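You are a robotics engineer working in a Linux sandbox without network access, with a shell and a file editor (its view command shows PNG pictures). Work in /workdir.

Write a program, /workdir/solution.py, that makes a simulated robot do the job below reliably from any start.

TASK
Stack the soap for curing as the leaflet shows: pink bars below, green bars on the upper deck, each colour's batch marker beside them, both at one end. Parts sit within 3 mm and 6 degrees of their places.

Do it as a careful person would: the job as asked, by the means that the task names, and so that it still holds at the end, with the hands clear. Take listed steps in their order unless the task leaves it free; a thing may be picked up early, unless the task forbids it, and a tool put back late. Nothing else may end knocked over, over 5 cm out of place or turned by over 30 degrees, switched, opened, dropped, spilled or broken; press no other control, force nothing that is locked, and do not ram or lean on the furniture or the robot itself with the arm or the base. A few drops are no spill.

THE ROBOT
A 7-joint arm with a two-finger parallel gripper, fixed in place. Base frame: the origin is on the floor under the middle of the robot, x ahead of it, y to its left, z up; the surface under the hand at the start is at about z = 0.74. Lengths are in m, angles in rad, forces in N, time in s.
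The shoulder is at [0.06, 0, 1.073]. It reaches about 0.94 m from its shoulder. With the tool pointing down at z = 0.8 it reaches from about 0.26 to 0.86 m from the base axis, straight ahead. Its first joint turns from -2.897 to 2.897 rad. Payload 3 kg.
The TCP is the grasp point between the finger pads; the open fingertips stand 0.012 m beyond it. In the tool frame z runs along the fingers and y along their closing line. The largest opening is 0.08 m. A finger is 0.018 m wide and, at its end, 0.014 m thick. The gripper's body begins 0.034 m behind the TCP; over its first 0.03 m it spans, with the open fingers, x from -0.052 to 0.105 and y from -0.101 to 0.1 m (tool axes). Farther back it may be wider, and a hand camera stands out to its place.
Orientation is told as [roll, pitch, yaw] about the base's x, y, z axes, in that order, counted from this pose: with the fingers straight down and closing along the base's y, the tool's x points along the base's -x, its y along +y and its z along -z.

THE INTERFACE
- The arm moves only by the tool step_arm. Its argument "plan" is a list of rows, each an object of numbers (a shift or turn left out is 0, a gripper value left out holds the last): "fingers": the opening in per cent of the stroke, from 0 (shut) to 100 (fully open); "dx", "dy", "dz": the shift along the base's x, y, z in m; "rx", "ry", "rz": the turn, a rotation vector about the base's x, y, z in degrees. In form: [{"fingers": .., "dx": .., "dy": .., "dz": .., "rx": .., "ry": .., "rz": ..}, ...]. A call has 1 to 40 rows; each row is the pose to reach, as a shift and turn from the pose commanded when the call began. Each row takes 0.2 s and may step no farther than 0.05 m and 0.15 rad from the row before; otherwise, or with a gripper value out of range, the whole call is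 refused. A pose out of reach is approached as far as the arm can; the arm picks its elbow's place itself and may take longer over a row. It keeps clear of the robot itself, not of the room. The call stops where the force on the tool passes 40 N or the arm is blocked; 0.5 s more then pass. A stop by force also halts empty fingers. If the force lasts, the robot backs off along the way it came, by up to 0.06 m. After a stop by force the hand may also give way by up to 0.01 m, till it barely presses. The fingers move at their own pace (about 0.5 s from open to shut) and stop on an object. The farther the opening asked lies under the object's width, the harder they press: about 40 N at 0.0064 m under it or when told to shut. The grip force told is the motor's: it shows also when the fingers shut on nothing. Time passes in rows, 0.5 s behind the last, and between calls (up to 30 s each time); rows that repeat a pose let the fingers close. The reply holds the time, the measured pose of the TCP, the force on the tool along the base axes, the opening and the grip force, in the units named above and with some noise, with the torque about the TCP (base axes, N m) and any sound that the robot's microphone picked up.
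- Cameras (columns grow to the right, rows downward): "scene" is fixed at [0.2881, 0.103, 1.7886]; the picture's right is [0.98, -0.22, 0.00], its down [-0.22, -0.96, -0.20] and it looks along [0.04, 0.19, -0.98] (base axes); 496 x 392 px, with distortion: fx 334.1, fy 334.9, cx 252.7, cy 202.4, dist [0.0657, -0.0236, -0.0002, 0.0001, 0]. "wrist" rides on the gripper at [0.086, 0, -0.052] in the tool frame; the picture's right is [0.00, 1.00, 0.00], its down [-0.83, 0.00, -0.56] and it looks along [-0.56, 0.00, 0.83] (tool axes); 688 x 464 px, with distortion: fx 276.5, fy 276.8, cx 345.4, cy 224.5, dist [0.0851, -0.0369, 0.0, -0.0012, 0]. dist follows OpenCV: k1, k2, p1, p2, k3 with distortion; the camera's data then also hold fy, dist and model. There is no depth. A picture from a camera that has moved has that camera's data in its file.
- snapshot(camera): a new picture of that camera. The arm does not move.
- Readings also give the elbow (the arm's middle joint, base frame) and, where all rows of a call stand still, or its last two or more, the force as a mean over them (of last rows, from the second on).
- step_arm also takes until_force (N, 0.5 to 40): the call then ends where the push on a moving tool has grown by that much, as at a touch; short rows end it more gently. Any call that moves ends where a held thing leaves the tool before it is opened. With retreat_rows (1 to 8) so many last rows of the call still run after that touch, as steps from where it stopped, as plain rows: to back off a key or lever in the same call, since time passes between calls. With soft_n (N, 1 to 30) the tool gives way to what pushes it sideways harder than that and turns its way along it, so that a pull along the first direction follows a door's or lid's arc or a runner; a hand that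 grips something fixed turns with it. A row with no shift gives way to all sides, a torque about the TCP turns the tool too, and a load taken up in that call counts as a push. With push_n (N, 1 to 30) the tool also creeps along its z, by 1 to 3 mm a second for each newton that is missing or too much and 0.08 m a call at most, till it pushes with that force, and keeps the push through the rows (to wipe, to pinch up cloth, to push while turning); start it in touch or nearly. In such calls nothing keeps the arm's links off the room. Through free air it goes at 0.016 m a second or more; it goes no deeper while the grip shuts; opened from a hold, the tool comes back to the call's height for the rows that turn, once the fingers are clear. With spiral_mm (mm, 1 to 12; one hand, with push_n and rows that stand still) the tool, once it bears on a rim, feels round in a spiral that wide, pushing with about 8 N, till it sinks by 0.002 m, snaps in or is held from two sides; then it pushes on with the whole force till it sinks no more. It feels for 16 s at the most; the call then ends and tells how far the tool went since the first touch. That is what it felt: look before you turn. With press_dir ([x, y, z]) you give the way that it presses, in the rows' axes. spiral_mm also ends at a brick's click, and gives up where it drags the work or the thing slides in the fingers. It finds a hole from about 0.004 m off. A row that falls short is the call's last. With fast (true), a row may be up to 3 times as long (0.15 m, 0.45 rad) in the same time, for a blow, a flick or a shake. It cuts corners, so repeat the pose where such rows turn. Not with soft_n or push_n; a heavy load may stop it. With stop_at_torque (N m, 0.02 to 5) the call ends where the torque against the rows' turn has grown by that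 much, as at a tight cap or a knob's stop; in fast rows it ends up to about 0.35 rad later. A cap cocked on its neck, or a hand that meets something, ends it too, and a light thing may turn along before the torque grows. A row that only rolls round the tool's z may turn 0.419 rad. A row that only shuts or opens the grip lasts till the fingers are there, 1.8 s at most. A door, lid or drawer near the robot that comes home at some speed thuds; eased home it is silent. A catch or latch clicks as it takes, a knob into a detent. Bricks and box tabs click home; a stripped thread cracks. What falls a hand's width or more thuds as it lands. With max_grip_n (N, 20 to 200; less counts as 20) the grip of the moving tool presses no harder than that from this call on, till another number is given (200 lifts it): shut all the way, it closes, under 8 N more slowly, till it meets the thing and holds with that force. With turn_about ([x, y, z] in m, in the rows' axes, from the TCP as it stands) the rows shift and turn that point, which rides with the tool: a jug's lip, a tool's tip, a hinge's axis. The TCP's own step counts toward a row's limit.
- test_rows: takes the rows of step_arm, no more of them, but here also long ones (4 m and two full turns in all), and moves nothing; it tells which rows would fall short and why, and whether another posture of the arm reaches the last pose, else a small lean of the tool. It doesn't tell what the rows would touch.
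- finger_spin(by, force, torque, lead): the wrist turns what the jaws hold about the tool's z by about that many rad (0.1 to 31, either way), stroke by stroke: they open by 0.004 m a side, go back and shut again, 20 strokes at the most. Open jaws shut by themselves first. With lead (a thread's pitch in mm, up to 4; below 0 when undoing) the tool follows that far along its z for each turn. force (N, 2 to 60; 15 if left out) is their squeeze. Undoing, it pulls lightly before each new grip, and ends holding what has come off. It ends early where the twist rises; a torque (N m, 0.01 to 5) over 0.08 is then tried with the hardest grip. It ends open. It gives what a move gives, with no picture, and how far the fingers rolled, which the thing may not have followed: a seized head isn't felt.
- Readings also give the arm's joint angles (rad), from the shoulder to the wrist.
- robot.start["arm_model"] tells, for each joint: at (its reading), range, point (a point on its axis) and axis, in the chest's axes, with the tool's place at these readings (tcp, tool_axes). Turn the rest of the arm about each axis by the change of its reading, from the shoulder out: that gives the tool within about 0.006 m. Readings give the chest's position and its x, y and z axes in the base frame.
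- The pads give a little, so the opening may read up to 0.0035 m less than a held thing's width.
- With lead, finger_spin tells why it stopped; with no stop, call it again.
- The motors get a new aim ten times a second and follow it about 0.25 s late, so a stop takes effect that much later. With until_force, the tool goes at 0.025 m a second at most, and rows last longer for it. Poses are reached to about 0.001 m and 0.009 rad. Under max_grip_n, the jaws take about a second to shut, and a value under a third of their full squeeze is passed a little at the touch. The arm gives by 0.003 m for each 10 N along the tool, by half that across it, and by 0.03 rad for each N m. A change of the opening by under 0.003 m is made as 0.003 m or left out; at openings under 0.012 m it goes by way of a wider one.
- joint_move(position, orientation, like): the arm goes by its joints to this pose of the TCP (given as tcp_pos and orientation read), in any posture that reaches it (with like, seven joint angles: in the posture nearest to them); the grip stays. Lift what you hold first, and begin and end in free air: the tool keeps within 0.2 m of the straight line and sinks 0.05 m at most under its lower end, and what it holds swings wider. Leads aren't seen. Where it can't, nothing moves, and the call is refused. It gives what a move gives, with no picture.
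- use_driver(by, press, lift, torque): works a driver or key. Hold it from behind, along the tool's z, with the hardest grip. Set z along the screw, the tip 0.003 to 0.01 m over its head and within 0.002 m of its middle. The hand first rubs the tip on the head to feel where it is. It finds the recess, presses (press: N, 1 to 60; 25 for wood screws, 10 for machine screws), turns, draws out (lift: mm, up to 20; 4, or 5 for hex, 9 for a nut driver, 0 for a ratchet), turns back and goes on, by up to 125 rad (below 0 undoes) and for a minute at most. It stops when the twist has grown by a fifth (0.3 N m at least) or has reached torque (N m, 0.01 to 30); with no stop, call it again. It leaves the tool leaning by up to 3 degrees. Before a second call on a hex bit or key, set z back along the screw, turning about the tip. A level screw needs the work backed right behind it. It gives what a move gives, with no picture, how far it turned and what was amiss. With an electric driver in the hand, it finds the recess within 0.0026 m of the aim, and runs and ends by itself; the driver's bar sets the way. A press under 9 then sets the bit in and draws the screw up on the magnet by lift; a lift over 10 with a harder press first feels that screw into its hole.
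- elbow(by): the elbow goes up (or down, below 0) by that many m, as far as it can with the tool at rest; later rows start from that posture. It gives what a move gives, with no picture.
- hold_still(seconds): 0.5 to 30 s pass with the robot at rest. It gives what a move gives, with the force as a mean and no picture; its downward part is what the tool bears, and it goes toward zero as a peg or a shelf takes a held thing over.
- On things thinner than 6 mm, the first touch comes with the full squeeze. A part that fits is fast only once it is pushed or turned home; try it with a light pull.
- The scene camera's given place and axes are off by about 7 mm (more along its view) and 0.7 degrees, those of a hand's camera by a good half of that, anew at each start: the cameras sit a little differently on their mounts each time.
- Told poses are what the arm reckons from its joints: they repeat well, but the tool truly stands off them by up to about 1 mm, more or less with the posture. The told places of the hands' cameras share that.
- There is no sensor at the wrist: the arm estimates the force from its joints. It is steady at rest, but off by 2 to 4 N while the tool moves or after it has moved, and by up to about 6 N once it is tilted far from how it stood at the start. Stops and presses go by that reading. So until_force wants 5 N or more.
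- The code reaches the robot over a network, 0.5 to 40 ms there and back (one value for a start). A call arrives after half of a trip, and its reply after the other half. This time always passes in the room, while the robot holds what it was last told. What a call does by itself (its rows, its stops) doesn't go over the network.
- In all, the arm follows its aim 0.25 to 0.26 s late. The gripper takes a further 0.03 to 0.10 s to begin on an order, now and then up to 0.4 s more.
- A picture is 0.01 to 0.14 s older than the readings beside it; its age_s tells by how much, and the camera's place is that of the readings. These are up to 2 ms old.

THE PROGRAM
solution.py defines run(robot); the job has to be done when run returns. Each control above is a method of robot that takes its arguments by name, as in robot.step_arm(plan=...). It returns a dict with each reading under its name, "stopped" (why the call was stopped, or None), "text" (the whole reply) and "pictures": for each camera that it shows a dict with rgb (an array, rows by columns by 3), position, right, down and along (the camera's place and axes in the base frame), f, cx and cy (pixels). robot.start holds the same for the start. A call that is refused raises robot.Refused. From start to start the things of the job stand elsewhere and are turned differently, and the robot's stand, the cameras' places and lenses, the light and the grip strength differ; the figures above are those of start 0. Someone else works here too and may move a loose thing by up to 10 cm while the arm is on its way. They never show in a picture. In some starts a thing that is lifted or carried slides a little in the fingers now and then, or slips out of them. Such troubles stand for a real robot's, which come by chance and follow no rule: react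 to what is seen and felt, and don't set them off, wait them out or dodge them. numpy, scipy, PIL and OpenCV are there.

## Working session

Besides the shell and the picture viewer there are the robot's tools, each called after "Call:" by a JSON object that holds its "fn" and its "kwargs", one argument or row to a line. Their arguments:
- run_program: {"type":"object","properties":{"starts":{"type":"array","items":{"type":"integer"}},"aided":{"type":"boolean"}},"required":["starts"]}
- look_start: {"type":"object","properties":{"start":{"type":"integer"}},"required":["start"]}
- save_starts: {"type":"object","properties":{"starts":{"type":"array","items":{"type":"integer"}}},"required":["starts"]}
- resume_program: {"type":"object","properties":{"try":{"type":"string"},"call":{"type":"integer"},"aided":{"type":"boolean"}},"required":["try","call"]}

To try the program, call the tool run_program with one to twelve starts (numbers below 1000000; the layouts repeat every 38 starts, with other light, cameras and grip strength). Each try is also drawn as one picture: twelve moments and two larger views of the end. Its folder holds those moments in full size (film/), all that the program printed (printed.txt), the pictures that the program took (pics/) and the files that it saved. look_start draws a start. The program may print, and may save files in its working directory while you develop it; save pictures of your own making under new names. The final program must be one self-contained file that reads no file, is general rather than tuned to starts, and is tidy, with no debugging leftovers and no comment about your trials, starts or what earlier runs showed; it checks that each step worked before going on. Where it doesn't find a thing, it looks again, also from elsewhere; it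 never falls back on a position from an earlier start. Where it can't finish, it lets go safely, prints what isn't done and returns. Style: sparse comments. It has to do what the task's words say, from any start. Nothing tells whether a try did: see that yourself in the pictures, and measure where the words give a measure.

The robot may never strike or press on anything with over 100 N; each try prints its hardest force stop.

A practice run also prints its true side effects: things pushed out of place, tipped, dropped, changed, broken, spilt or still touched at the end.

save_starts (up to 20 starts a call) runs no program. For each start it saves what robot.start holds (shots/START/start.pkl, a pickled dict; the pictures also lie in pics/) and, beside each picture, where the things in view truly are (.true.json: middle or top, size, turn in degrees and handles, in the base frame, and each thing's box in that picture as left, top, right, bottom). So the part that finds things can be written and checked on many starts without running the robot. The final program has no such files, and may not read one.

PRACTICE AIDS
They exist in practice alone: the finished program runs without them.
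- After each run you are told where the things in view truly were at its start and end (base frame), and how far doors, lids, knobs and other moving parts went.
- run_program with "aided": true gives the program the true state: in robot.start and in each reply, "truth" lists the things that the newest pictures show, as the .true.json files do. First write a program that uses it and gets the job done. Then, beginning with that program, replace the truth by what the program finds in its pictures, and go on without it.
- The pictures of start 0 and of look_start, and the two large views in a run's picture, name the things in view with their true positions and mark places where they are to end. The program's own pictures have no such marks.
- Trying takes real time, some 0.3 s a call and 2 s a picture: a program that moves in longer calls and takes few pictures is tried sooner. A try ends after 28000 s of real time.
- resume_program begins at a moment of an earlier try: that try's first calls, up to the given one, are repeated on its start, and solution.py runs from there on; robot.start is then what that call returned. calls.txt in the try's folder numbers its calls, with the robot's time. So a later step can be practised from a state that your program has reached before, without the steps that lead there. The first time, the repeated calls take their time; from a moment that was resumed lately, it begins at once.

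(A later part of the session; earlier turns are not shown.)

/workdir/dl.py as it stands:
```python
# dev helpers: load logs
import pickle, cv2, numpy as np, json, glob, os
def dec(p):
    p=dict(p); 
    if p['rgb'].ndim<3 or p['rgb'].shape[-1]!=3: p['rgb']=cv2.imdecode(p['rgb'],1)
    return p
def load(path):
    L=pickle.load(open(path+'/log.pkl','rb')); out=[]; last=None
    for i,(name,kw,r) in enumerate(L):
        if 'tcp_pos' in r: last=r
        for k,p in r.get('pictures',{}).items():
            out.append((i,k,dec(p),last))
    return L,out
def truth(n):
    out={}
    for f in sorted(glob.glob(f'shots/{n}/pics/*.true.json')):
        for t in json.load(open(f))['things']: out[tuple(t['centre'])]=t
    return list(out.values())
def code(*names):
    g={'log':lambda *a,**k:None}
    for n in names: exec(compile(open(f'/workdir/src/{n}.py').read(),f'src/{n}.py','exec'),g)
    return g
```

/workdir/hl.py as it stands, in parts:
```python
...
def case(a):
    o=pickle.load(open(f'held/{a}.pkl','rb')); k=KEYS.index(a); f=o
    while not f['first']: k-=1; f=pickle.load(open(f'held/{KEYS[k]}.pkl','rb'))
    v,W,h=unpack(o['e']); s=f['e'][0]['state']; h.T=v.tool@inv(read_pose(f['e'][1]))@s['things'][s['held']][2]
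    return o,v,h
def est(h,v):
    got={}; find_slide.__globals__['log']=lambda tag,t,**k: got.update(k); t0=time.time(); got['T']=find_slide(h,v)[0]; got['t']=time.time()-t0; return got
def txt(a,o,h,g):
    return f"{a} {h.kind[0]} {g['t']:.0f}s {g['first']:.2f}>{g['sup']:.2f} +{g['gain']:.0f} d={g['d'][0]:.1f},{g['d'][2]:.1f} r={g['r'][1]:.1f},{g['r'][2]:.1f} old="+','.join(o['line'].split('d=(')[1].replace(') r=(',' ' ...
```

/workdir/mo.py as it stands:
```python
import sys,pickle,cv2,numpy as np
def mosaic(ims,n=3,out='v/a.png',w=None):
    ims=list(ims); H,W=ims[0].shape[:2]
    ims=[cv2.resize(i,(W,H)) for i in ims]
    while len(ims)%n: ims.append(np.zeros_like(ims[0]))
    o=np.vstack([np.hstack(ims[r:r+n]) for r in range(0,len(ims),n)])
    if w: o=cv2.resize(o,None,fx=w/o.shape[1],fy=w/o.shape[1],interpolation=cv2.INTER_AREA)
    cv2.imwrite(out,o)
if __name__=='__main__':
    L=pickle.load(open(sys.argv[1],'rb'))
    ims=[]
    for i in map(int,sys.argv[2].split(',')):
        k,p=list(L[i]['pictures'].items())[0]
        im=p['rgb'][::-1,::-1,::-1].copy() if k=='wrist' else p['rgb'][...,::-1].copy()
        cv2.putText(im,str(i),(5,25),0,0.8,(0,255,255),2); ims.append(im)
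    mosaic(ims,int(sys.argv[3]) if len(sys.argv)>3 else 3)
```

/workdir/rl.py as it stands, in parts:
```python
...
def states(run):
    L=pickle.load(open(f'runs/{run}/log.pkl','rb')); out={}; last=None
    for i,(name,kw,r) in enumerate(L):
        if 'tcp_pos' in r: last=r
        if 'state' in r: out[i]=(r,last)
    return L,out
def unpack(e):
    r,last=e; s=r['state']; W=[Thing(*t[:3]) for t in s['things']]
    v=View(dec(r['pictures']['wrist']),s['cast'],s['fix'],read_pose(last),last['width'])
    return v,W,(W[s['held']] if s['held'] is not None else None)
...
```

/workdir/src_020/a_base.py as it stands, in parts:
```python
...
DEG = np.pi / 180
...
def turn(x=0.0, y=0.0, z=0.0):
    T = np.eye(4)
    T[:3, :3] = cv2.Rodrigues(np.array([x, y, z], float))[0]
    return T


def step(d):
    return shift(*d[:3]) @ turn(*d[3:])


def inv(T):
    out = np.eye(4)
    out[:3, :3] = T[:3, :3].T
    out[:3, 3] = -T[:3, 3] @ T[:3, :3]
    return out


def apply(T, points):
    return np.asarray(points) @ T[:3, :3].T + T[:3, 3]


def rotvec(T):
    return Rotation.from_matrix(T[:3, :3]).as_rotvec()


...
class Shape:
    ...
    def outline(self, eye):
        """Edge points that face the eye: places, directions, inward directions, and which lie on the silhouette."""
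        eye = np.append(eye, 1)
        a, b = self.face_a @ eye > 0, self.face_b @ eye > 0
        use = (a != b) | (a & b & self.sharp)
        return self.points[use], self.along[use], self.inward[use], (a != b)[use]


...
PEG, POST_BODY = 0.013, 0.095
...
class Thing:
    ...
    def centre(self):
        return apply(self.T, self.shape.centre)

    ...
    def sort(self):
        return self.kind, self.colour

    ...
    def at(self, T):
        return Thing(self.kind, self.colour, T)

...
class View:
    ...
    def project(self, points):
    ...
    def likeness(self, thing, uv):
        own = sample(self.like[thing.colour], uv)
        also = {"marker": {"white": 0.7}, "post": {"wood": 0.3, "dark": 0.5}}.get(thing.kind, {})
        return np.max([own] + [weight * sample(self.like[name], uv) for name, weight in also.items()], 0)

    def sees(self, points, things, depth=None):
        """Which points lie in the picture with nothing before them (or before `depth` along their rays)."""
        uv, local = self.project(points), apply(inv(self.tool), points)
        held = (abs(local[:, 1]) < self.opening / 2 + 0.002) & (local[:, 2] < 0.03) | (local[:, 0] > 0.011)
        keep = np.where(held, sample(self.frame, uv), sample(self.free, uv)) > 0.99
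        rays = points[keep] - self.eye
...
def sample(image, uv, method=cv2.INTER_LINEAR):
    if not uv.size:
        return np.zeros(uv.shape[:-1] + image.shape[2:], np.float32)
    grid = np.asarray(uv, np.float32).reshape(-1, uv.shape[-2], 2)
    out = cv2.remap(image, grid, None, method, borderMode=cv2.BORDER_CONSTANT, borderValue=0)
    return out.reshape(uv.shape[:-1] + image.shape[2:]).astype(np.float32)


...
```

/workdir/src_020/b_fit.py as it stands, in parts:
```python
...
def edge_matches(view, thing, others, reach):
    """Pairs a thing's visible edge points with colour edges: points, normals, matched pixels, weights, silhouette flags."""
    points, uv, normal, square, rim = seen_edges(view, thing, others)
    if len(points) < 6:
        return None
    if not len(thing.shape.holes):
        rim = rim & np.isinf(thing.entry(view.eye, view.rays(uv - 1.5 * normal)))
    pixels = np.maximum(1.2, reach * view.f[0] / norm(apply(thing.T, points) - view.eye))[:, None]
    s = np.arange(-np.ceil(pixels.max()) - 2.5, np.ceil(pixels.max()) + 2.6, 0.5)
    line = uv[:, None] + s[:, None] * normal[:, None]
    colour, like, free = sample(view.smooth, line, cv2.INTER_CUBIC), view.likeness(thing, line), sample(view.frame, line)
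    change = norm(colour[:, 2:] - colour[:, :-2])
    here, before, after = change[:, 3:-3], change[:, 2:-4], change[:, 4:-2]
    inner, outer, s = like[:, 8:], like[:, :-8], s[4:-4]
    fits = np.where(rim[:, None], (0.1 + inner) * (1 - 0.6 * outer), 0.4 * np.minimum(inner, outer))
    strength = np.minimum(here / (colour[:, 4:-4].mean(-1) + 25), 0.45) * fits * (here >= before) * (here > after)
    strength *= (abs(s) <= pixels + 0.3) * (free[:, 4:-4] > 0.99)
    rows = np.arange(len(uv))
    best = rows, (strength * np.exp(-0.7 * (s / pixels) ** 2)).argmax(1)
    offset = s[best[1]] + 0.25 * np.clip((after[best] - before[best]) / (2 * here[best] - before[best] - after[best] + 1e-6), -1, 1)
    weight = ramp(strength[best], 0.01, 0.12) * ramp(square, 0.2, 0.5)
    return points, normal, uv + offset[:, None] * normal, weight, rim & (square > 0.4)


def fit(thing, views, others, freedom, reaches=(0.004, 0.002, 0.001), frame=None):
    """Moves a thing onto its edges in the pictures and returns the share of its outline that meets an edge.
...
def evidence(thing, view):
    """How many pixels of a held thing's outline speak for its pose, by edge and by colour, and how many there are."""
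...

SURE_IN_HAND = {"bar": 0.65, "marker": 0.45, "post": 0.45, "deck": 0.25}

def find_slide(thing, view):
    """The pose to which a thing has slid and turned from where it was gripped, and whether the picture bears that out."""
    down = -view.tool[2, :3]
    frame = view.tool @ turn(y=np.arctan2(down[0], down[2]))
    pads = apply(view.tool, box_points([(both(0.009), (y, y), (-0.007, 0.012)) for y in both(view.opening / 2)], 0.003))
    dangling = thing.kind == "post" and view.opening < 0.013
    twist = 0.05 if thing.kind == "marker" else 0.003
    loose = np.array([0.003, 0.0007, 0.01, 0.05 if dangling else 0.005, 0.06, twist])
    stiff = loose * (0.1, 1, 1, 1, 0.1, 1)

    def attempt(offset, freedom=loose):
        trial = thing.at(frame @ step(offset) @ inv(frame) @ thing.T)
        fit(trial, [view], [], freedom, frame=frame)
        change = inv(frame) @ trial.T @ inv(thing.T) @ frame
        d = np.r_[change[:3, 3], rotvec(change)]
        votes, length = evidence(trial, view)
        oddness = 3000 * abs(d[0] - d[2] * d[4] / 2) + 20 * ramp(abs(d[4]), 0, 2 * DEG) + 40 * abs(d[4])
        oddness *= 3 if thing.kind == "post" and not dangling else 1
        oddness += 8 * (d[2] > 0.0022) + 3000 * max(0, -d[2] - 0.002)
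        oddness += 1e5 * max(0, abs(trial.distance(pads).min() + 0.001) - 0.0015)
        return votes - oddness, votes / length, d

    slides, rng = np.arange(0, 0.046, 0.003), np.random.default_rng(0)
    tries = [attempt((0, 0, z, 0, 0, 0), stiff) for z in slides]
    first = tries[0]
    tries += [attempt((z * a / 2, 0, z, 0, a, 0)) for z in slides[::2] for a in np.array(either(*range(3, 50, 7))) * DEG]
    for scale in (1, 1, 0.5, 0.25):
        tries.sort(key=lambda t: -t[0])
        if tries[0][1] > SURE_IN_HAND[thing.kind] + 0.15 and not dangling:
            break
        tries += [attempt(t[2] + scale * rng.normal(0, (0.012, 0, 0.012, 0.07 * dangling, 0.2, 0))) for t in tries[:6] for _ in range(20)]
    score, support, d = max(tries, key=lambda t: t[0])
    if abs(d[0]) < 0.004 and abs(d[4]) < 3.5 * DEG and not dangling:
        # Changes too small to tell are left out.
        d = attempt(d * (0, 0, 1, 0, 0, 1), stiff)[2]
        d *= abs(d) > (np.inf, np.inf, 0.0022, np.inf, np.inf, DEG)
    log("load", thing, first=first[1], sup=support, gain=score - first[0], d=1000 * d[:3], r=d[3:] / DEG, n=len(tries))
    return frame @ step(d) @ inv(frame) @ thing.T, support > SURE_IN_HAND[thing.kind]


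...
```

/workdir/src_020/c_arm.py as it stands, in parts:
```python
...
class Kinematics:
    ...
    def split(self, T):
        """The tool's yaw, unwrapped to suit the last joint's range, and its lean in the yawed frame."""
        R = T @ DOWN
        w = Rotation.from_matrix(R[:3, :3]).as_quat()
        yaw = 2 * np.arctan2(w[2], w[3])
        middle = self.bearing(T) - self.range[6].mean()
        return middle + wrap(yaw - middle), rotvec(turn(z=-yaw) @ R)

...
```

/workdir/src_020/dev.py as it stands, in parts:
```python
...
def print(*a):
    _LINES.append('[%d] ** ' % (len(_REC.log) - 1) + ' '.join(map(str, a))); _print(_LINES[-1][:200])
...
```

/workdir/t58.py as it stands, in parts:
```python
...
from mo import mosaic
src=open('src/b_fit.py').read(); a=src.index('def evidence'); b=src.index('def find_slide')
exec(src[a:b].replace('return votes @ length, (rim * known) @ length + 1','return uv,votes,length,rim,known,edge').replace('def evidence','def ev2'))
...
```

```bash
cd /workdir; grep -v "stock\|offer" runs/020_start130/log.txt | sed -n '/^\[1[01][0-9]\] MOVE green marker/,$p' | cut -c1-150 | head -42; grep -h "grip.*marker" runs/02*/log.txt runs/01[5-9]*/log.txt | cut -c1-140 | awk '{print $2,$3,$4,$5,$(NF-3),$(NF-2),$(NF-1),$NF}' | sort | uniq -c | sort -k5 | awk '{print $1,$3,$5,$6,$7,$8,$9}' | head -50
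```

```text
1 Setback: grip the pink marker failed.
1 pink width=0.00 lean=10.00 at=(0.0 0.0 34.0)
1 pink width=11.10 lean=33.93 at=(0.0 11.0 43.0)
1 pink width=11.20 lean=36.85 at=(0.0 11.0 43.0)
1 green width=11.30 lean=0.00 at=(0.0 0.0 38.0)
1 pink width=11.30 lean=33.93 at=(0.0 19.0 43.0)
1 pink width=11.40 lean=20.00 at=(0.0 11.0 43.0)
3 green width=11.50 lean=0.00 at=(0.0 0.0 38.0)
1 pink width=11.50 lean=10.00 at=(0.0 0.0 38.0)
1 green width=11.50 lean=30.00 at=(0.0 0.0 38.0)
3 green width=11.50 lean=30.00 at=(0.0 19.0 43.0)
1 green width=11.50 lean=33.65 at=(0.0 19.0 43.0)
1 pink width=11.50 lean=33.93 at=(0.0 19.0 43.0)
2 pink width=11.50 lean=38.05 at=(0.0 -11.0 43.0)
1 pink width=11.50 lean=38.05 at=(0.0 11.0 43.0)
4 green width=11.60 lean=0.00 at=(0.0 0.0 38.0)
1 pink width=11.60 lean=10.00 at=(0.0 0.0 38.0)
1 pink width=11.60 lean=20.00 at=(0.0 0.0 38.0)
1 pink width=42.90 lean=0.00 at=(-9.0 0.0 34.0)
1 pink width=43.00 lean=0.49 at=(-9.0 0.0 46.0)
1 pink width=43.00 lean=25.00 at=(-9.0 0.0 40.0)
1 green width=43.30 lean=0.00 at=(0.0 0.0 34.0)
1 pink width=43.30 lean=10.00 at=(0.0 0.0 34.0)
2 pink width=43.30 lean=25.00 at=(-9.0 0.0 40.0)
1 green width=43.50 lean=0.00 at=(0.0 0.0 34.0)
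1 green width=43.50 lean=0.00 at=(0.0 0.0 40.0)
2 pink width=43.50 lean=10.00 at=(0.0 0.0 34.0)
1 pink width=43.50 lean=10.00 at=(0.0 0.0 40.0)
1 green width=43.50 lean=20.00 at=(8.0 0.0 34.0)
1 pink width=43.50 lean=25.00 at=(8.0 0.0 46.0)
1 green width=43.60 lean=0.00 at=(0.0 0.0 34.0)
1 pink width=43.60 lean=0.00 at=(0.0 0.0 34.0)
1 pink width=43.60 lean=10.00 at=(0.0 0.0 34.0)
1 green width=43.60 lean=25.00 at=(0.0 0.0 34.0)
1 pink width=43.70 lean=0.00 at=(0.0 0.0 34.0)
1 green width=43.70 lean=10.00 at=(0.0 0.0 34.0)
1 pink width=43.70 lean=10.00 at=(0.0 0.0 34.0)
1 pink width=43.70 lean=22.27 at=(-8.0 0.0 46.0)
1 pink width=43.70 lean=25.00 at=(8.0 0.0 46.0)
1 green width=44.00 lean=25.00 at=(0.0 0.0 46.0)
1 pink width=44.10 lean=20.00 at=(-8.0 0.0 46.0)
1 green width=44.30 lean=25.00 at=(-8.0 0.0 34.0)
1 pink width=44.40 lean=22.27 at=(0.0 0.0 34.0)
1 pink width=44.40 lean=25.00 at=(0.0 0.0 46.0)
1 green width=44.60 lean=25.00 at=(-8.0 0.0 34.0)
1 pink width=44.80 lean=10.00 at=(0.0 0.0 40.0)
```

```bash
cd /workdir; grep -v "stock\|offer" runs/020_start130/log.txt | grep -n "marker" | cut -c1-150 | head -34
```

```text
73:[119] MOVE pink marker cost=14.40 to=deck
75:[121] locate pink marker kept=0.59 best=0.78 moved=0.3mm/1.8°
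76:[123] grip pink marker width=11.10 off=(0.3 -0.0 0.0) r=(0.1 -0.1 0.1) lean=33.93 at=(0.0 11.0 43.0)
77:[124] travel pink marker rows=39 top=881.81
78:[127] load pink marker first=0.45 sup=0.67 gain=18.10 d=(-6.9 0.6 2.4) r=(-0.1 -3.7 -1.9) n=608
80:[129] down pink marker off=(-4.4 0.1 -17.3) r=(0.3 -0.2 -0.1) touched=True short=14.15 f=(-1.9 1.5 3.9)
81:[130] load pink marker first=0.40 sup=0.66 gain=24.75 d=(-7.9 0.6 4.8) r=(-0.2 -6.8 -1.9) n=488
82:[133] down pink marker off=(-4.0 -1.0 -17.7) r=(-0.1 0.2 0.1) touched=True short=12.07 f=(-0.6 1.7 2.1)
83:[134] load pink marker first=0.37 sup=0.64 gain=21.17 d=(-6.8 0.9 8.7) r=(-0.0 -31.2 -0.0) n=488
84:[137] down pink marker off=(4.3 0.5 -18.0) r=(-0.2 0.1 0.1) touched=True short=7.47 f=(1.8 1.2 0.8)
85:[138] down pink marker off=(4.3 0.5 -18.0) r=(-0.2 0.1 0.1) touched=True short=7.37 f=(0.7 1.1 0.1)
86:[139] load pink marker first=0.39 sup=0.63 gain=42.49 d=(-7.7 0.2 5.1) r=(-0.3 21.2 1.4) n=128
87:[142] down pink marker off=(-11.9 0.1 -13.6) r=(-0.0 0.2 0.1) touched=True short=12.67 f=(-1.5 2.6 1.9)
88:[143] load pink marker first=0.45 sup=0.67 gain=46.75 d=(-0.0 0.0 -0.0) r=(-0.0 -0.0 -0.0) n=128
89:[146] down pink marker off=(-6.3 -0.8 -16.8) r=(0.3 -0.3 -0.3) touched=True short=15.60 f=(0.4 2.1 1.2)
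90:[147] load pink marker first=0.37 sup=0.76 gain=75.04 d=(-13.6 0.8 1.2) r=(-0.3 21.2 -0.7) n=488
91:[150] down pink marker off=(-11.9 0.8 -13.7) r=(-0.3 0.2 -0.1) touched=True short=12.96 f=(-0.7 1.0 2.3)
92:[151] load pink marker first=0.53 sup=0.71 gain=31.59 d=(0.0 0.0 -0.0) r=(-0.0 -0.0 -1.3) n=128
93:[154] down pink marker off=(-6.1 0.4 -17.2) r=(0.0 -0.6 0.3) touched=True short=16.30 f=(1.4 2.2 1.6)
94:[155] load pink marker first=0.38 sup=0.62 gain=33.92 d=(-5.6 0.4 3.1) r=(-0.0 -4.9 -1.3) n=488
95:[158] down pink marker off=(-4.4 -0.0 -17.1) r=(-0.0 0.3 -0.2) touched=True short=13.61 f=(-1.4 1.0 3.0)
96:[159] load pink marker first=0.41 sup=0.65 gain=31.94 d=(-5.9 0.4 4.0) r=(-0.1 -5.6 -2.0) n=488
97:[161] ** Setback: the pink marker doesn't go in.
98:[179] MOVE pink marker cost=10.44 to=deck
99:[179] travel pink marker rows=16 top=1011.24
100:[181] load pink marker first=-0.01 sup=0.61 gain=193.28 d=(-0.0 0.0 4.6) r=(-0.0 -0.0 -0.0) n=368
102:[183] down pink marker off=(-6.4 0.0 -16.6) r=(-0.0 0.1 -0.0) touched=True short=8.92 f=(0.9 2.6 0.8)
103:[184] down pink marker off=(-6.4 0.0 -16.6) r=(-0.0 0.1 -0.0) touched=True short=8.22 f=(-0.3 1.5 1.8)
104:[185] down pink marker off=(-6.4 0.0 -16.6) r=(-0.0 0.1 -0.0) touched=True short=8.22 f=(0.2 0.5 1.4)
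105:[186] load pink marker first=0.26 sup=0.67 gain=94.83 d=(-7.6 0.6 6.7) r=(-0.1 -2.6 -1.3) n=248
106:[189] down pink marker off=(-5.1 0.6 -17.1) r=(0.2 -0.0 0.0) touched=True short=6.74 f=(-0.2 1.4 0.8)
107:[190] down pink marker off=(-5.1 0.6 -17.1) r=(0.2 -0.0 0.0) touched=True short=6.54 f=(0.3 0.9 0.2)
108:[191] load pink marker first=0.09 sup=0.69 gain=185.37 d=(-4.8 0.7 5.6) r=(-0.1 -1.3 -1.0) n=248
109:[194] down pink marker off=(-5.9 0.1 -17.6) r=(0.0 -0.0 -0.1) touched=True short=8.10 f=(-1.5 1.5 0.6)
```

```bash
cd /workdir; export OMP_NUM_THREADS=1 OPENBLAS_NUM_THREADS=1; cat > t62.py <<'E'
from rl import *
from mo import mosaic
L,S=states(sys.argv[1]); ims=[]
for i in map(int,sys.argv[2].split(',')):
    v,W,h=unpack(S[i]); k=3
    c=v.project(h.centre[None])[0]
    im=cv2.resize(v.rgb[...,::-1],None,fx=k,fy=k,interpolation=cv2.INTER_CUBIC)
    x,y=(c*k).astype(int); im=im[max(0,y-260):y+220,max(0,x-200):x+200][::-1,::-1].copy()
    im=np.clip(im*1.5,0,255).astype(np.uint8)
    cv2.putText(im,str(i),(5,25),0,0.8,(0,255,255),2); ims.append(im)
mosaic(ims,4)
E
python t62.py 020_start130 121,127,130,134,139,143,147,151
```

```text
Traceback (most recent call last):
  File "/workdir/t62.py", line 6, in <module>
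    c=v.project(h.centre[None])[0]
                ^^^^^^^^
AttributeError: 'NoneType' object has no attribute 'centre'
```

```bash
cd /workdir; export OMP_NUM_THREADS=1 OPENBLAS_NUM_THREADS=1; python t62.py 020_start130 127,130,134,139,143,147,151,155
```

```text
(no output)
```

View /workdir/v/a.png

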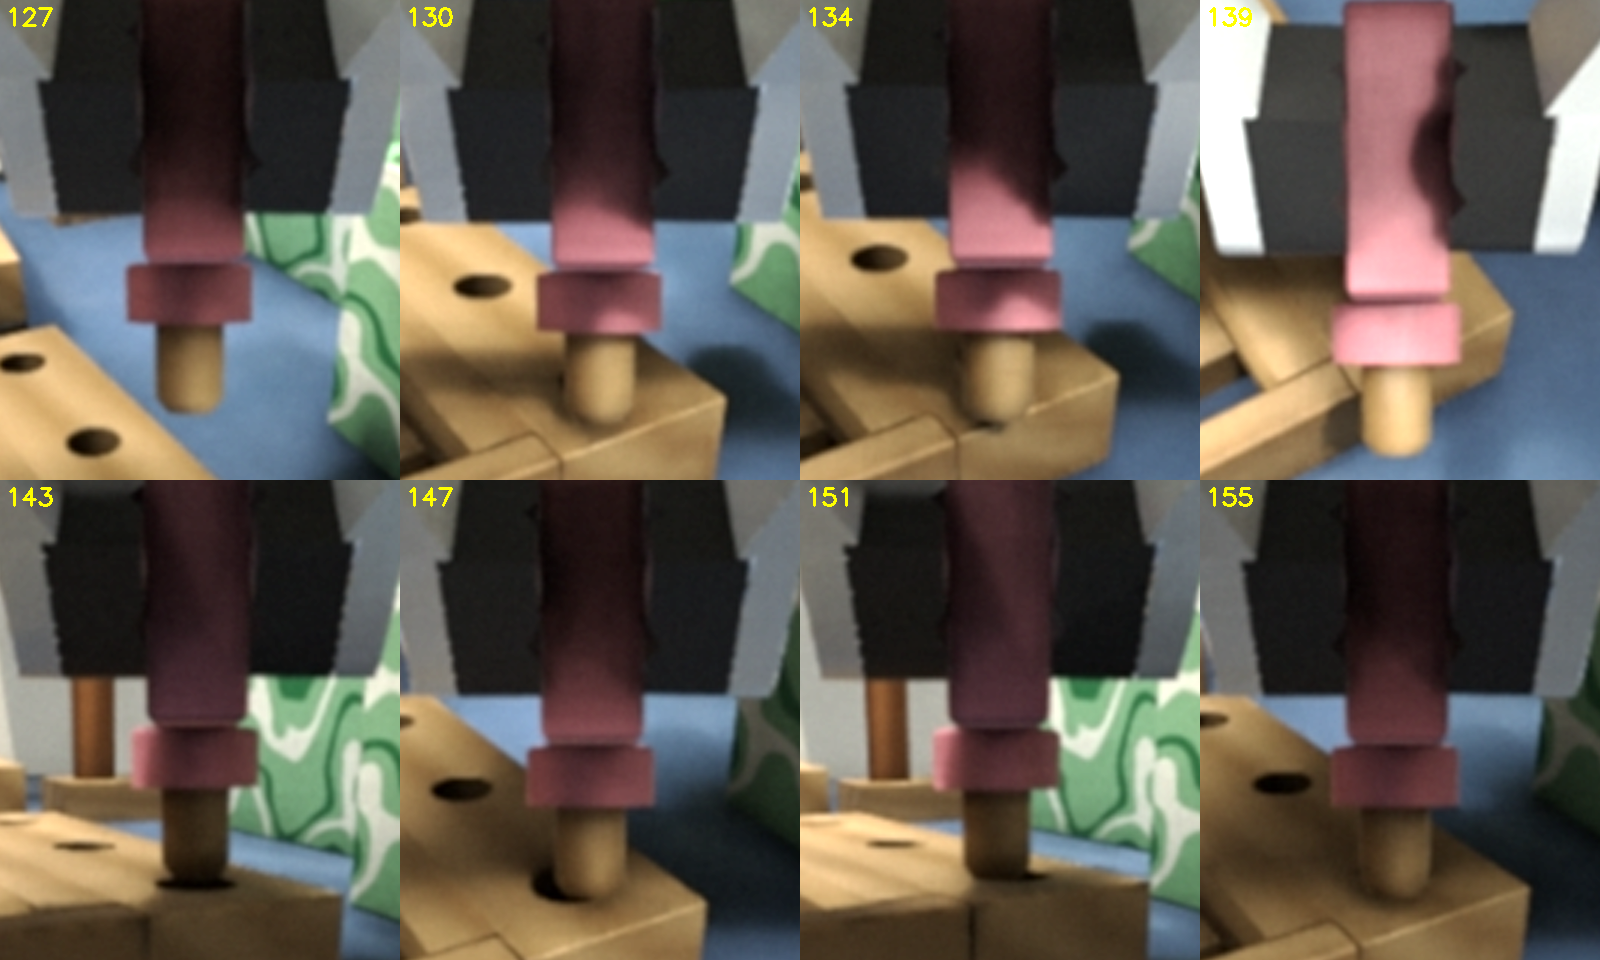

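```bash
cd /workdir; export OMP_NUM_THREADS=1 OPENBLAS_NUM_THREADS=1; cat hl.py t56.py t57.py; ls held | wc -l; ls held | head -3
```

```text
from rl import *
KEYS=sorted((f[:-4] for f in os.listdir('held')),key=lambda k:tuple(map(int,k.split(':'))))
def case(a):
    o=pickle.load(open(f'held/{a}.pkl','rb')); k=KEYS.index(a); f=o
    while not f['first']: k-=1; f=pickle.load(open(f'held/{KEYS[k]}.pkl','rb'))
    v,W,h=unpack(o['e']); s=f['e'][0]['state']; h.T=v.tool@inv(read_pose(f['e'][1]))@s['things'][s['held']][2]
    return o,v,h
def est(h,v):
    got={}; find_slide.__globals__['log']=lambda tag,t,**k: got.update(k); t0=time.time(); got['T']=find_slide(h,v)[0]; got['t']=time.time()-t0; return got
def txt(a,o,h,g):
    return f"{a} {h.kind[0]} {g['t']:.0f}s {g['first']:.2f}>{g['sup']:.2f} +{g['gain']:.0f} d={g['d'][0]:.1f},{g['d'][2]:.1f} r={g['r'][1]:.1f},{g['r'][2]:.1f} old="+','.join(o['line'].split('d=(')[1].replace(') r=(',' ').split()[k] for k in(0,2,4))+' '+' '.join(x.split('short=')[1].split()[0] for x in o['next'] if 'short=' in x)
from hl import *
import multiprocessing as mp
def f(a):
    o,v,h=case(a); g=est(h,v); g['txt']=txt(a,o,h,g); g['kind']=h.kind; g['isfirst']=o['first']; g['next']=o['next']; g['line']=o['line']; return a,g
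with mp.Pool(2) as P: R=dict(P.map(f,KEYS,4))
pickle.dump(R,open('heldres.pkl','wb'))
import pickle,numpy as np,sys
R=pickle.load(open('heldres.pkl','rb'))
for k in('bar','post','marker','deck'):
    G=[g for g in R.values() if g['kind']==k]; s=np.array([g['sup'] for g in G])
    print(k,len(G),'sup pct',np.percentile(s,[0,2,10,50,90]).round(2),'time',np.mean([g['t'] for g in G]).round(1),'wide',sum(g['n']>150 for g in G))
for a,g in R.items():
    if g['isfirst'] and (abs(g['d']).max()>0.1 or abs(g['r'][1])>0.1 or g['sup']<dict(bar=.7,marker=.6,post=.45,deck=.45)[g['kind']]): print(g['txt'])
756
13:42:105.pkl
13:42:118.pkl
13:42:130.pkl
```

```bash
cd /workdir; export OMP_NUM_THREADS=1 OPENBLAS_NUM_THREADS=1; cat > t63.py <<'E'
from hl import *
from mo import mosaic
ims=[]
for a in sys.argv[1:]:
    o,v,h=case(a); g=est(h,v); print(txt(a,o,h,g)); t=h.at(g['T']); k=4
    im=cv2.resize(v.rgb[...,::-1],None,fx=k,fy=k,interpolation=cv2.INTER_CUBIC); im=(255*(im/255.)**0.6).astype(np.uint8)
    p=t.shape.outline(apply(inv(t.T),v.eye))[0]; w=apply(t.T,p); w=w[v.sees(w,[t])]; uv=(v.project(w)+0.5)*k-0.5
    for u_,v_ in uv: cv2.circle(im,(int(round(u_)),int(round(v_))),1,(0,255,255),-1)
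    x=int(uv[:,0].mean()); y=int(uv[:,1].min())
    im=im[max(0,y-40):max(0,y-40)+900,max(0,x-160):x+160][::-1,::-1].copy(); cv2.putText(im,a,(5,25),0,0.7,(0,255,255),2); ims.append(im)
mosaic(ims,len(ims))
E
python t63.py 20:130:127 20:130:134 20:130:139 20:130:143 20:130:147
```

```text
20:130:127 m 5s 0.45>0.67 +18 d=-6.9,2.4 r=-3.7,-1.9 old=-6.9,2.4,-3.7 14.15 12.07
20:130:134 m 3s 0.37>0.64 +21 d=-6.8,8.7 r=-31.2,-0.0 old=-6.8,8.7,-31.2 7.47 7.37 12.67
20:130:139 m 1s 0.39>0.63 +42 d=-7.7,5.1 r=21.2,1.4 old=-7.7,5.1,21.2 12.67 15.60
20:130:143 m 1s 0.45>0.67 +47 d=-0.0,-0.0 r=-0.0,-0.0 old=-0.0,-0.0,-0.0 15.60 12.96
20:130:147 m 3s 0.37>0.76 +75 d=-13.6,1.2 r=21.2,-0.7 old=-13.6,1.2,21.2 12.96 16.30
```

View /workdir/v/a.png

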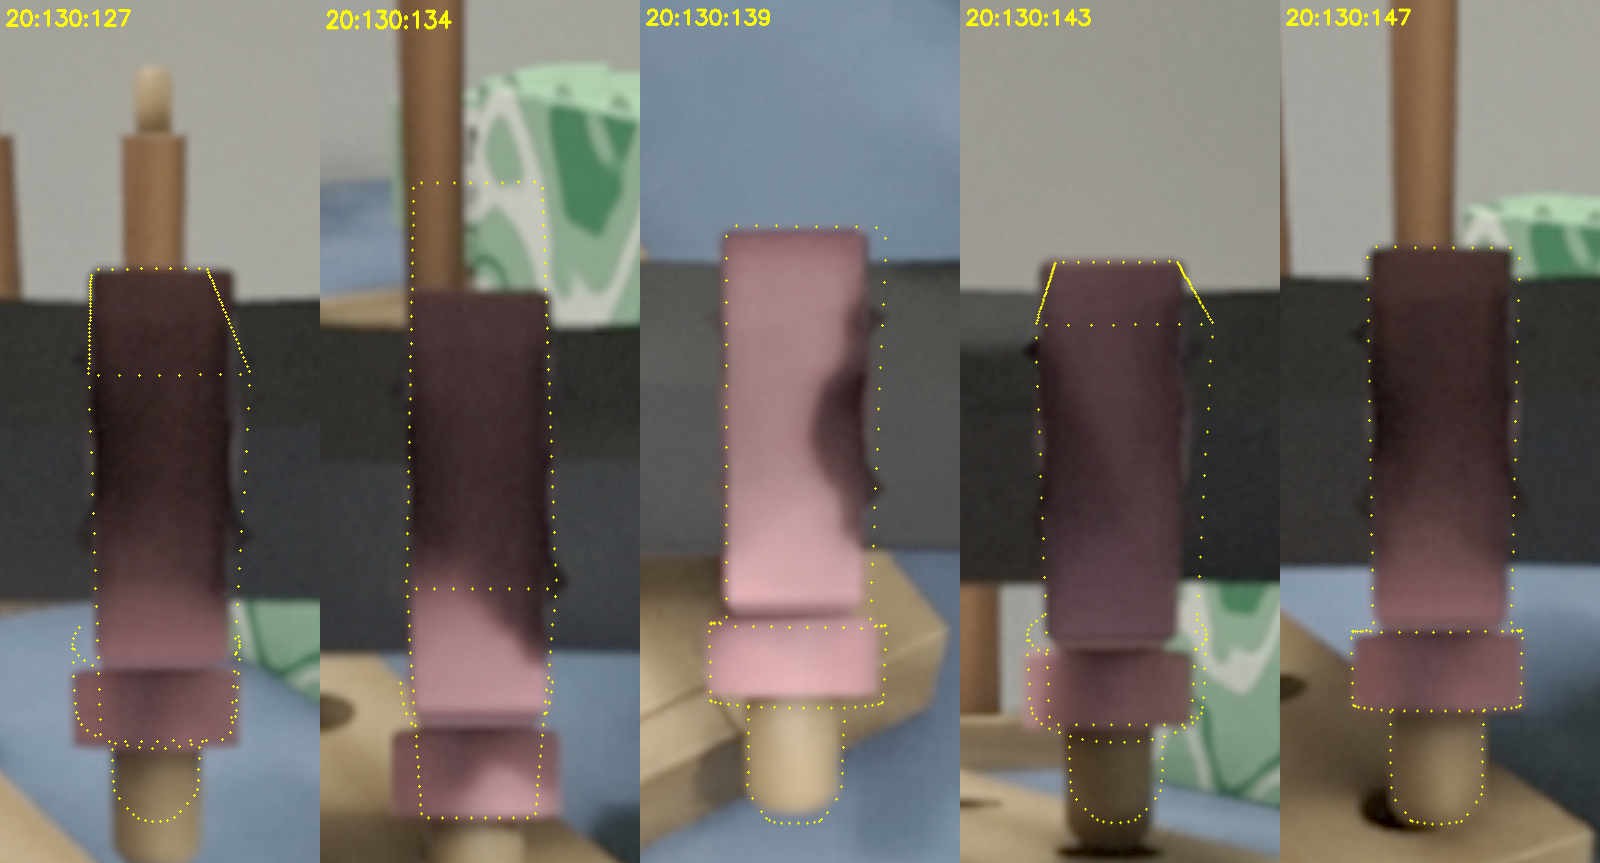

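```bash
cd /workdir; export OMP_NUM_THREADS=1 OPENBLAS_NUM_THREADS=1; python t57.py | head -4; python - <<'E'
import re
p='src/a_base.py'; s=open(p).read()
s=s.replace('''        return np.max([own] + [weight * sample(self.like[name], uv) for name, weight in also.items()], 0)
''','''        return np.max([own] + [weight * sample(self.like[name], uv) for name, weight in also.items()], 0)

    def edge_likeness(self, thing, points, lines):
        """The likeness along lines of pixels across a thing's edge points; pegs are of bare wood."""
        peg = (abs(points[:, 2] - PEG - POST_BODY / 2) > POST_BODY / 2 + 1e-4) & (thing.kind in ("marker", "post"))
        return np.where(peg[:, None], sample(self.like["wood"], lines), self.likeness(thing, lines))
''')
open(p,'w').write(s)
p='src/b_fit.py'; s=open(p).read()
s=s.replace("view.likeness(thing, line), sample(view.frame, line)","view.edge_likeness(thing, points, line), sample(view.frame, line)")
open(p,'w').write(s)
E
cat > t64.py <<'E'
from hl import *
rng=np.random.default_rng(1)
for a in sys.argv[1:]:
    o,view,thing=case(a)
    down = -view.tool[2, :3]
    frame = view.tool @ turn(y=np.arctan2(down[0], down[2]))
    out=[]; t0=time.time()
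    for _ in range(400):
        off=rng.uniform(-1,1,6)*(0.018,0,0.012,0,0.7,0)+(0,0,0.006,0,0,0)
        trial = thing.at(frame @ step(off) @ inv(frame) @ thing.T)
        fit(trial,[view],[],(0.006,0.0007,0.01,0.005,0.15,0.05),(0.006,0.003,0.002,0.001),frame=frame)
        change = inv(frame) @ trial.T @ inv(thing.T) @ frame
        v,l=evidence(trial,view); out.append((v,v/l,1000*change[0,3],1000*change[2,3],rotvec(change)[1]/DEG))
    out.sort(reverse=True); print(a,round(time.time()-t0,1)); print(np.round(out[:24:2],1).T)
E
python t64.py 20:130:127 20:130:134 20:130:139 20:130:143
```

```text
bar 288 sup pct [0.7  0.81 0.89 1.02 1.12] time 1.1 wide 11
post 125 sup pct [0.56 0.6  0.67 0.79 0.87] time 0.9 wide 4
marker 103 sup pct [0.17 0.19 0.22 0.83 1.01] time 2.4 wide 45
deck 40 sup pct [0.37 0.39 0.42 0.54 0.68] time 8.1 wide 30
20:130:127 3.8
[[317.9 317.3 317.  316.7 316.1 316.  315.8 315.6 315.4 315.3 315.3 315. ]
 [  0.8   0.8   0.8   0.8   0.8   0.8   0.8   0.8   0.8   0.8   0.8   0.8]
 [-15.8 -14.  -13.5 -13.7 -14.  -14.1 -14.1 -14.1 -15.1 -13.6 -14.  -14.3]
 [  1.7   1.1   1.    1.    1.1   1.2   1.2   1.2   1.5   1.    1.1   1.2]
 [ 24.3  21.3  21.2  21.2  21.4  21.4  21.5  21.4  22.5  21.3  21.4  21.7]]
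20:130:134 3.9
[[306.2 305.9 304.5 300.3 298.9 298.1 297.7 297.  296.7 296.  295.7 294.6]
 [  0.8   0.8   0.8   0.8   0.8   0.8   0.8   0.8   0.8   0.8   0.8   0.8]
 [-16.2 -16.1 -16.4 -12.9 -12.3 -12.8 -13.7 -12.7 -13.5 -13.7 -13.1 -13.9]
 [  4.1   4.    4.1   2.7   2.4   2.6   3.1   2.6   3.    3.1   2.8   3.2]
 [ 26.3  26.2  26.4  21.9  21.1  21.5  22.3  21.5  22.1  22.1  21.8  22.5]]
20:130:139 3.9
[[326.7 326.1 325.9 325.8 325.7 325.3 324.6 324.4 318.7 310.2 305.9 303.9]
 [  0.8   0.8   0.8   0.8   0.8   0.8   0.8   0.8   0.8   0.8   0.8   0.8]
 [-12.7 -12.5 -12.5 -12.9 -12.5 -12.9 -13.  -12.4 -12.4  -9.6 -10.7  -9.1]
 [  9.8   9.6   9.6  10.    9.6  10.   10.2   9.5   9.4   6.5   7.8   5.9]
 [ 25.7  25.4  25.5  25.9  25.5  25.9  26.2  25.5  25.3  20.3  22.   19.7]]
20:130:143 3.9
[[314.5 313.8 313.4 313.4 313.1 312.8 312.7 312.3 312.  311.7 311.6 311. ]
 [  0.8   0.8   0.8   0.8   0.8   0.8   0.8   0.8   0.8   0.8   0.8   0.8]
 [-12.9 -13.1 -13.1 -12.8 -12.7 -13.1 -13.8 -12.5 -12.9 -13.  -13.5 -12.6]
 [ -3.5  -3.5  -3.5  -3.5  -3.5  -3.5  -3.6  -3.5  -3.5  -3.5  -3.6  -3.5]
 [ 21.9  22.2  22.4  22.2  21.9  22.3  22.9  21.6  22.2  22.   22.2  21.7]]
```

```bash
cd /workdir; export OMP_NUM_THREADS=1 OPENBLAS_NUM_THREADS=1; cp heldres.pkl heldres_old.pkl; python - <<'E'
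p='src/b_fit.py'; s=open(p).read()
s=s.replace('''    stiff = loose * (0.1, 1, 1, 1, 0.1, 1)

    def attempt(offset, freedom=loose):
        trial = thing.at(frame @ step(offset) @ inv(frame) @ thing.T)
        fit(trial, [view], [], freedom, frame=frame)
''','''    stiff, free = loose * (0.1, 1, 1, 1, 0.1, 1), loose * (2, 1, 1, 1, 2.5, 1)

    def attempt(offset, freedom=loose):
        trial = thing.at(frame @ step(offset) @ inv(frame) @ thing.T)
        fit(trial, [view], [], freedom, (0.006, 0.003, 0.002, 0.001) if freedom is free else (0.004, 0.002, 0.001), frame)
''')
s=s.replace('''    for scale in (1, 1, 0.5, 0.25):
        tries.sort(key=lambda t: -t[0])
        if tries[0][1] > SURE_IN_HAND[thing.kind] + 0.15 and not dangling:
            break
        tries += [attempt(t[2] + scale * rng.normal(0, (0.012, 0, 0.012, 0.07 * dangling, 0.2, 0))) for t in tries[:6] for _ in range(20)]
''','''    for scale, count, freedom in ((1.3, 40, free), (1, 20, free), (0.5, 15, loose), (0.25, 15, loose)):
        tries.sort(key=lambda t: -t[0])
        if tries[0][1] > SURE_IN_HAND[thing.kind] + 0.15 and not dangling:
            break
        spread = scale * np.array([0.012, 0, 0.012, 0.07 * dangling, 0.25, 0])
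        tries += [attempt(t[2] + rng.normal(0, spread), freedom) for t in tries[:6] for _ in range(count)]
''')
s=s.replace('"marker": 0.45, "post"','"marker": 0.65, "post"')
open(p,'w').write(s)
E
cat > t65.py <<'E'
from hl import *
import multiprocessing as mp
O=pickle.load(open('heldres_old.pkl','rb'))
def f(a):
    o,v,h=case(a); g=est(h,v); g['txt']=txt(a,o,h,g); g['kind']=h.kind; g['isfirst']=o['first']; g['next']=o['next']; g['line']=o['line']; return a,g
K=[a for a in O if O[a]['kind'] in sys.argv[1:] and (O[a]['kind']=='marker' or O[a]['n']>150 or O[a]['kind']=='post')]
with mp.Pool(2) as P: R=dict(P.map(f,K,4))
O.update(R); pickle.dump(O,open('heldres.pkl','wb'))
for a,g in R.items():
    if abs(g['d']).max()>0.1 or abs(g['r'][1])>0.1 or g['sup']<dict(bar=.7,marker=.75,post=.55,deck=.45)[g['kind']]: print('*' if g['isfirst'] else ' ',g['txt'])
E
time python t65.py marker
```

```text
* 13:44:130 m 1s 0.54>0.97 +134 d=4.7,1.9 r=-7.8,0.0 old=4.5,3.4,0.9 10.95 10.55 10.25
  13:44:135 m 1s 0.54>0.98 +142 d=4.9,1.0 r=-4.7,0.3 old=0.3,-1.3,0.6 10.35 9.65 -3.25
  13:44:141 m 1s 0.58>0.99 +124 d=4.8,0.7 r=-3.4,0.2 old=0.1,-1.7,0.4 
* 13:44:152 m 6s 0.62>0.62 +0 d=-0.0,-0.0 r=-0.0,1.1 old=-1.1,-0.1,-0.3 -0.40
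* 13:49:29 m 6s 0.22>0.63 +180 d=0.0,-0.0 r=-0.0,14.6 old=-0.1,1.1,-0.2 12.28 11.98
  13:49:32 m 7s 0.19>0.67 +214 d=0.0,-0.0 r=-0.0,14.0 old=0.0,1.4,-0.1 11.98 12.18
  13:49:36 m 6s 0.17>0.66 +211 d=0.0,-0.0 r=-0.0,14.4 old=-0.1,1.3,-0.1 12.18 12.38
  13:49:40 m 6s 0.21>0.72 +257 d=-1.5,-0.8 r=8.5,15.3 old=-0.1,1.6,-0.2 12.38 11.78
  13:49:44 m 6s 0.16>0.29 +37 d=-1.1,1.3 r=11.8,2.1 old=-0.1,1.3,-0.0 11.78 12.18
  13:49:48 m 6s 0.18>0.69 +236 d=0.0,-0.0 r=0.0,13.9 old=-0.3,2.0,-0.1 12.18 12.58
  13:49:52 m 6s 0.18>0.65 +62 d=-3.3,-4.0 r=-82.8,-3.1 old=0.1,0.3,-0.1 12.58 12.58
  13:49:56 m 6s 0.23>0.71 +215 d=0.0,-0.0 r=-0.0,15.0 old=-0.0,1.2,-0.2 12.58
  13:49:60 m 6s 0.14>0.43 +127 d=-0.2,-1.1 r=4.4,12.5 old=0.0,1.2,-0.1 
  13:49:82 m 6s 0.20>0.46 +125 d=-0.0,-0.0 r=-0.0,13.9 old=-0.2,-0.7,-0.2 11.58 11.78
  13:49:85 m 6s 0.12>0.41 +133 d=-0.0,-0.0 r=-0.0,12.9 old=-0.1,-0.5,0.0 11.78 11.78
  13:49:89 m 7s 0.16>0.33 +75 d=-0.0,-0.0 r=-0.0,11.0 old=-0.0,0.7,0.2 11.78 12.18
  13:49:93 m 6s 0.15>0.63 +219 d=0.0,-0.0 r=-0.0,15.6 old=-0.1,0.0,0.1 12.18 11.18
  13:49:97 m 6s 0.16>0.33 +81 d=-0.0,-0.0 r=-0.0,10.8 old=-0.0,1.3,-0.1 11.18 12.28
  13:49:101 m 6s 0.13>0.65 +237 d=0.0,-0.0 r=-0.0,14.9 old=-0.1,-0.6,-0.0 12.28 12.08
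  13:49:105 m 7s 0.15>0.54 +34 d=-4.3,-4.1 r=-70.0,1.8 old=-0.0,1.2,-0.1 12.08 12.18
  13:49:109 m 6s 0.20>0.58 +180 d=0.0,-0.0 r=-0.0,14.9 old=-0.1,1.0,-0.1 12.18
  13:49:113 m 7s 0.13>0.55 +30 d=-6.3,-2.5 r=-63.6,3.5 old=0.1,1.1,0.0 
  13:49:135 m 7s 0.21>0.60 +23 d=-4.3,-4.0 r=-82.4,-1.1 old=-0.2,1.2,-0.2 11.98 11.48
  13:49:138 m 7s 0.14>0.56 +191 d=0.0,-0.0 r=-0.0,13.3 old=-0.1,1.1,-0.1 11.48 11.58
  13:49:142 m 7s 0.13>0.49 +174 d=-2.5,-0.5 r=18.6,13.8 old=-0.0,1.2,-0.0 11.58 11.78
  13:49:146 m 7s 0.16>0.30 +50 d=0.0,-0.0 r=0.0,10.3 old=-0.2,1.3,-0.2 11.78 10.88 10.78
  13:49:150 m 7s 0.11>0.61 +85 d=-4.0,-3.7 r=-82.9,-2.9 old=0.1,1.0,-0.0 10.88 10.78 10.58
  13:49:156 m 7s 0.14>0.55 +199 d=-0.0,-0.0 r=-0.0,15.0 old=-0.1,-1.0,0.2 12.08 11.88
  13:49:160 m 8s 0.14>0.19 +24 d=0.0,-0.0 r=0.0,8.4 old=-0.1,0.2,0.1 11.88 11.68
  13:49:164 m 7s 0.11>0.58 +220 d=-2.4,-0.2 r=10.3,12.8 old=-0.0,-0.4,0.1 11.68
  13:49:168 m 7s 0.13>0.23 +29 d=-0.8,0.8 r=12.8,3.4 old=-0.1,1.5,-0.1 
  13:49:190 m 7s 0.11>0.58 +69 d=-4.2,-4.7 r=-72.0,0.5 old=-0.1,1.1,-0.1 11.28 11.38
  13:49:193 m 7s 0.15>0.46 +138 d=0.0,-0.0 r=-0.0,15.6 old=-0.3,2.3,-0.1 11.38 11.48
  13:49:197 m 7s 0.15>0.66 +250 d=-0.6,-1.3 r=8.0,13.4 old=-0.2,2.3,-0.1 11.48 11.38
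  13:49:201 m 7s 0.20>0.40 +96 d=-0.0,-0.0 r=-0.0,14.3 old=-0.1,1.0,-0.1 11.38 10.88 10.58
  13:49:205 m 7s 0.14>0.57 +201 d=-1.5,-1.1 r=7.5,13.0 old=-0.3,0.8,-0.1 10.88 10.58 10.18
  13:49:211 m 7s 0.20>0.81 +334 d=0.1,-2.3 r=9.2,17.0 old=-0.0,0.9,-0.0 11.28 11.08
  13:49:215 m 7s 0.20>0.58 +31 d=-4.6,-5.1 r=-73.1,1.4 old=-0.1,0.9,-0.0 11.08 10.88 10.48
  13:49:219 m 7s 0.10>0.52 +186 d=-0.8,-1.7 r=3.7,13.5 old=-0.2,0.9,-0.0 10.88 10.48 10.48
  13:49:225 m 7s 0.11>0.63 +267 d=0.2,-2.6 r=9.8,13.4 old=0.0,0.6,-0.1 
  13:49:247 m 7s 0.13>0.78 +356 d=0.4,-2.5 r=7.7,15.5 old=0.0,0.7,0.0 10.08 9.98 9.58
  13:49:252 m 6s 0.10>0.85 +403 d=0.6,-2.9 r=10.1,15.3 old=-0.1,0.5,0.0 9.98 9.58 8.88
  13:49:258 m 7s 0.09>0.79 +390 d=0.3,-3.7 r=15.0,14.1 old=-0.0,-0.9,0.0 8.18 7.18 6.38
  13:49:264 m 6s 0.01>0.59 +123 d=-0.8,7.3 r=-81.4,-4.7 old=0.0,19.7,0.1 5.78 4.68 2.68
  13:49:270 m 7s 0.06>0.55 +80 d=-0.7,4.9 r=-82.1,-2.1 old=0.1,16.3,0.1 
* 13:57:190 m 1s 0.52>0.96 +152 d=-0.0,8.6 r=-0.0,0.0 old=-0.6,9.0,-0.6 0.11
* 14:40:30 m 6s 0.04>0.27 +163 d=4.0,0.8 r=0.3,1.2 old=-0.1,3.3,-0.2 10.73 10.13 9.83
* 16:76:152 m 1s 0.87>0.93 +19 d=-0.0,4.5 r=0.0,0.0 old=-1.0,1.2,1.7 -0.04
* 16:79:119 m 6s 0.51>0.53 +8 d=0.0,0.0 r=0.0,1.1 old=-0.1,0.2,0.3 0.10
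* 16:82:133 m 1s 0.81>0.93 +41 d=2.2,-2.0 r=4.9,0.2 old=1.6,-1.2,0.4 9.24 8.94 8.54
  16:82:138 m 1s 0.79>1.01 +89 d=2.4,-2.1 r=6.2,0.4 old=1.6,-0.8,0.4 8.44 8.34 8.24
  16:82:144 m 1s 0.76>1.01 +104 d=2.5,-2.4 r=6.7,0.4 old=0.7,0.2,0.2 8.54 7.74 7.34
  16:82:150 m 1s 0.70>1.01 +144 d=2.1,-3.1 r=9.6,0.4 old=0.9,-1.2,0.4 7.24 6.94 6.24
  16:82:156 m 1s 0.54>1.01 +202 d=1.7,-2.7 r=13.8,0.2 old=1.1,-1.4,0.2 6.24 5.74 5.44
  16:82:162 m 1s 0.47>1.01 +234 d=1.8,-3.1 r=15.3,0.2 old=1.0,-1.4,0.1 5.74 4.84 4.34
  16:82:168 m 1s 0.53>1.00 +201 d=1.1,-3.5 r=18.2,0.5 old=0.4,-1.4,0.1 
* 16:86:29 m 1s 0.54>0.85 +34 d=-4.4,1.7 r=-7.3,-0.1 old=-0.2,3.3,-0.4 12.98 11.69
  16:86:32 m 1s 0.45>0.81 +55 d=-4.2,1.7 r=-7.5,-0.3 old=-0.2,2.7,-4.9 11.69 11.85
  16:86:36 m 5s 0.47>0.80 +60 d=-1.3,1.9 r=-8.2,-0.0 old=-6.4,-0.6,-1.1 11.85 10.75 -0.85
  16:86:40 m 1s 0.44>0.83 +68 d=-3.7,1.8 r=-7.5,0.1 old=-0.0,-0.9,0.2 10.75 -0.85
real	3m7.794s
user	6m2.568s
sys	0m0.728s
```

```bash
cd /workdir; export OMP_NUM_THREADS=1 OPENBLAS_NUM_THREADS=1; sed -i 's/spread = scale \* np.array(\[0.012, 0, 0.012, 0.07 \* dangling, 0.25, 0\])/spread = scale * np.array([0.012, 0, 0.012, 0.07 * dangling, 0.25, 2 * twist])/' src/b_fit.py; sed -i 's/x-160):x+160/x-200):x+200/; s/k=4/k=3/' t63.py; python t63.py 14:40:30 13:44:152 16:79:119 13:49:44
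```

```text
14:40:30 m 7s 0.04>0.56 +300 d=2.1,-1.3 r=-4.6,-20.4 old=-0.1,3.3,-0.2 10.73 10.13 9.83
13:44:152 m 7s 0.62>0.62 +0 d=-0.0,-0.0 r=-0.0,1.1 old=-1.1,-0.1,-0.3 -0.40
16:79:119 m 7s 0.51>0.58 +32 d=0.0,0.0 r=0.0,9.9 old=-0.1,0.2,0.3 0.10
13:49:44 m 7s 0.16>0.75 +312 d=-0.4,-1.3 r=8.6,17.4 old=-0.1,1.3,-0.0 11.78 12.18
```

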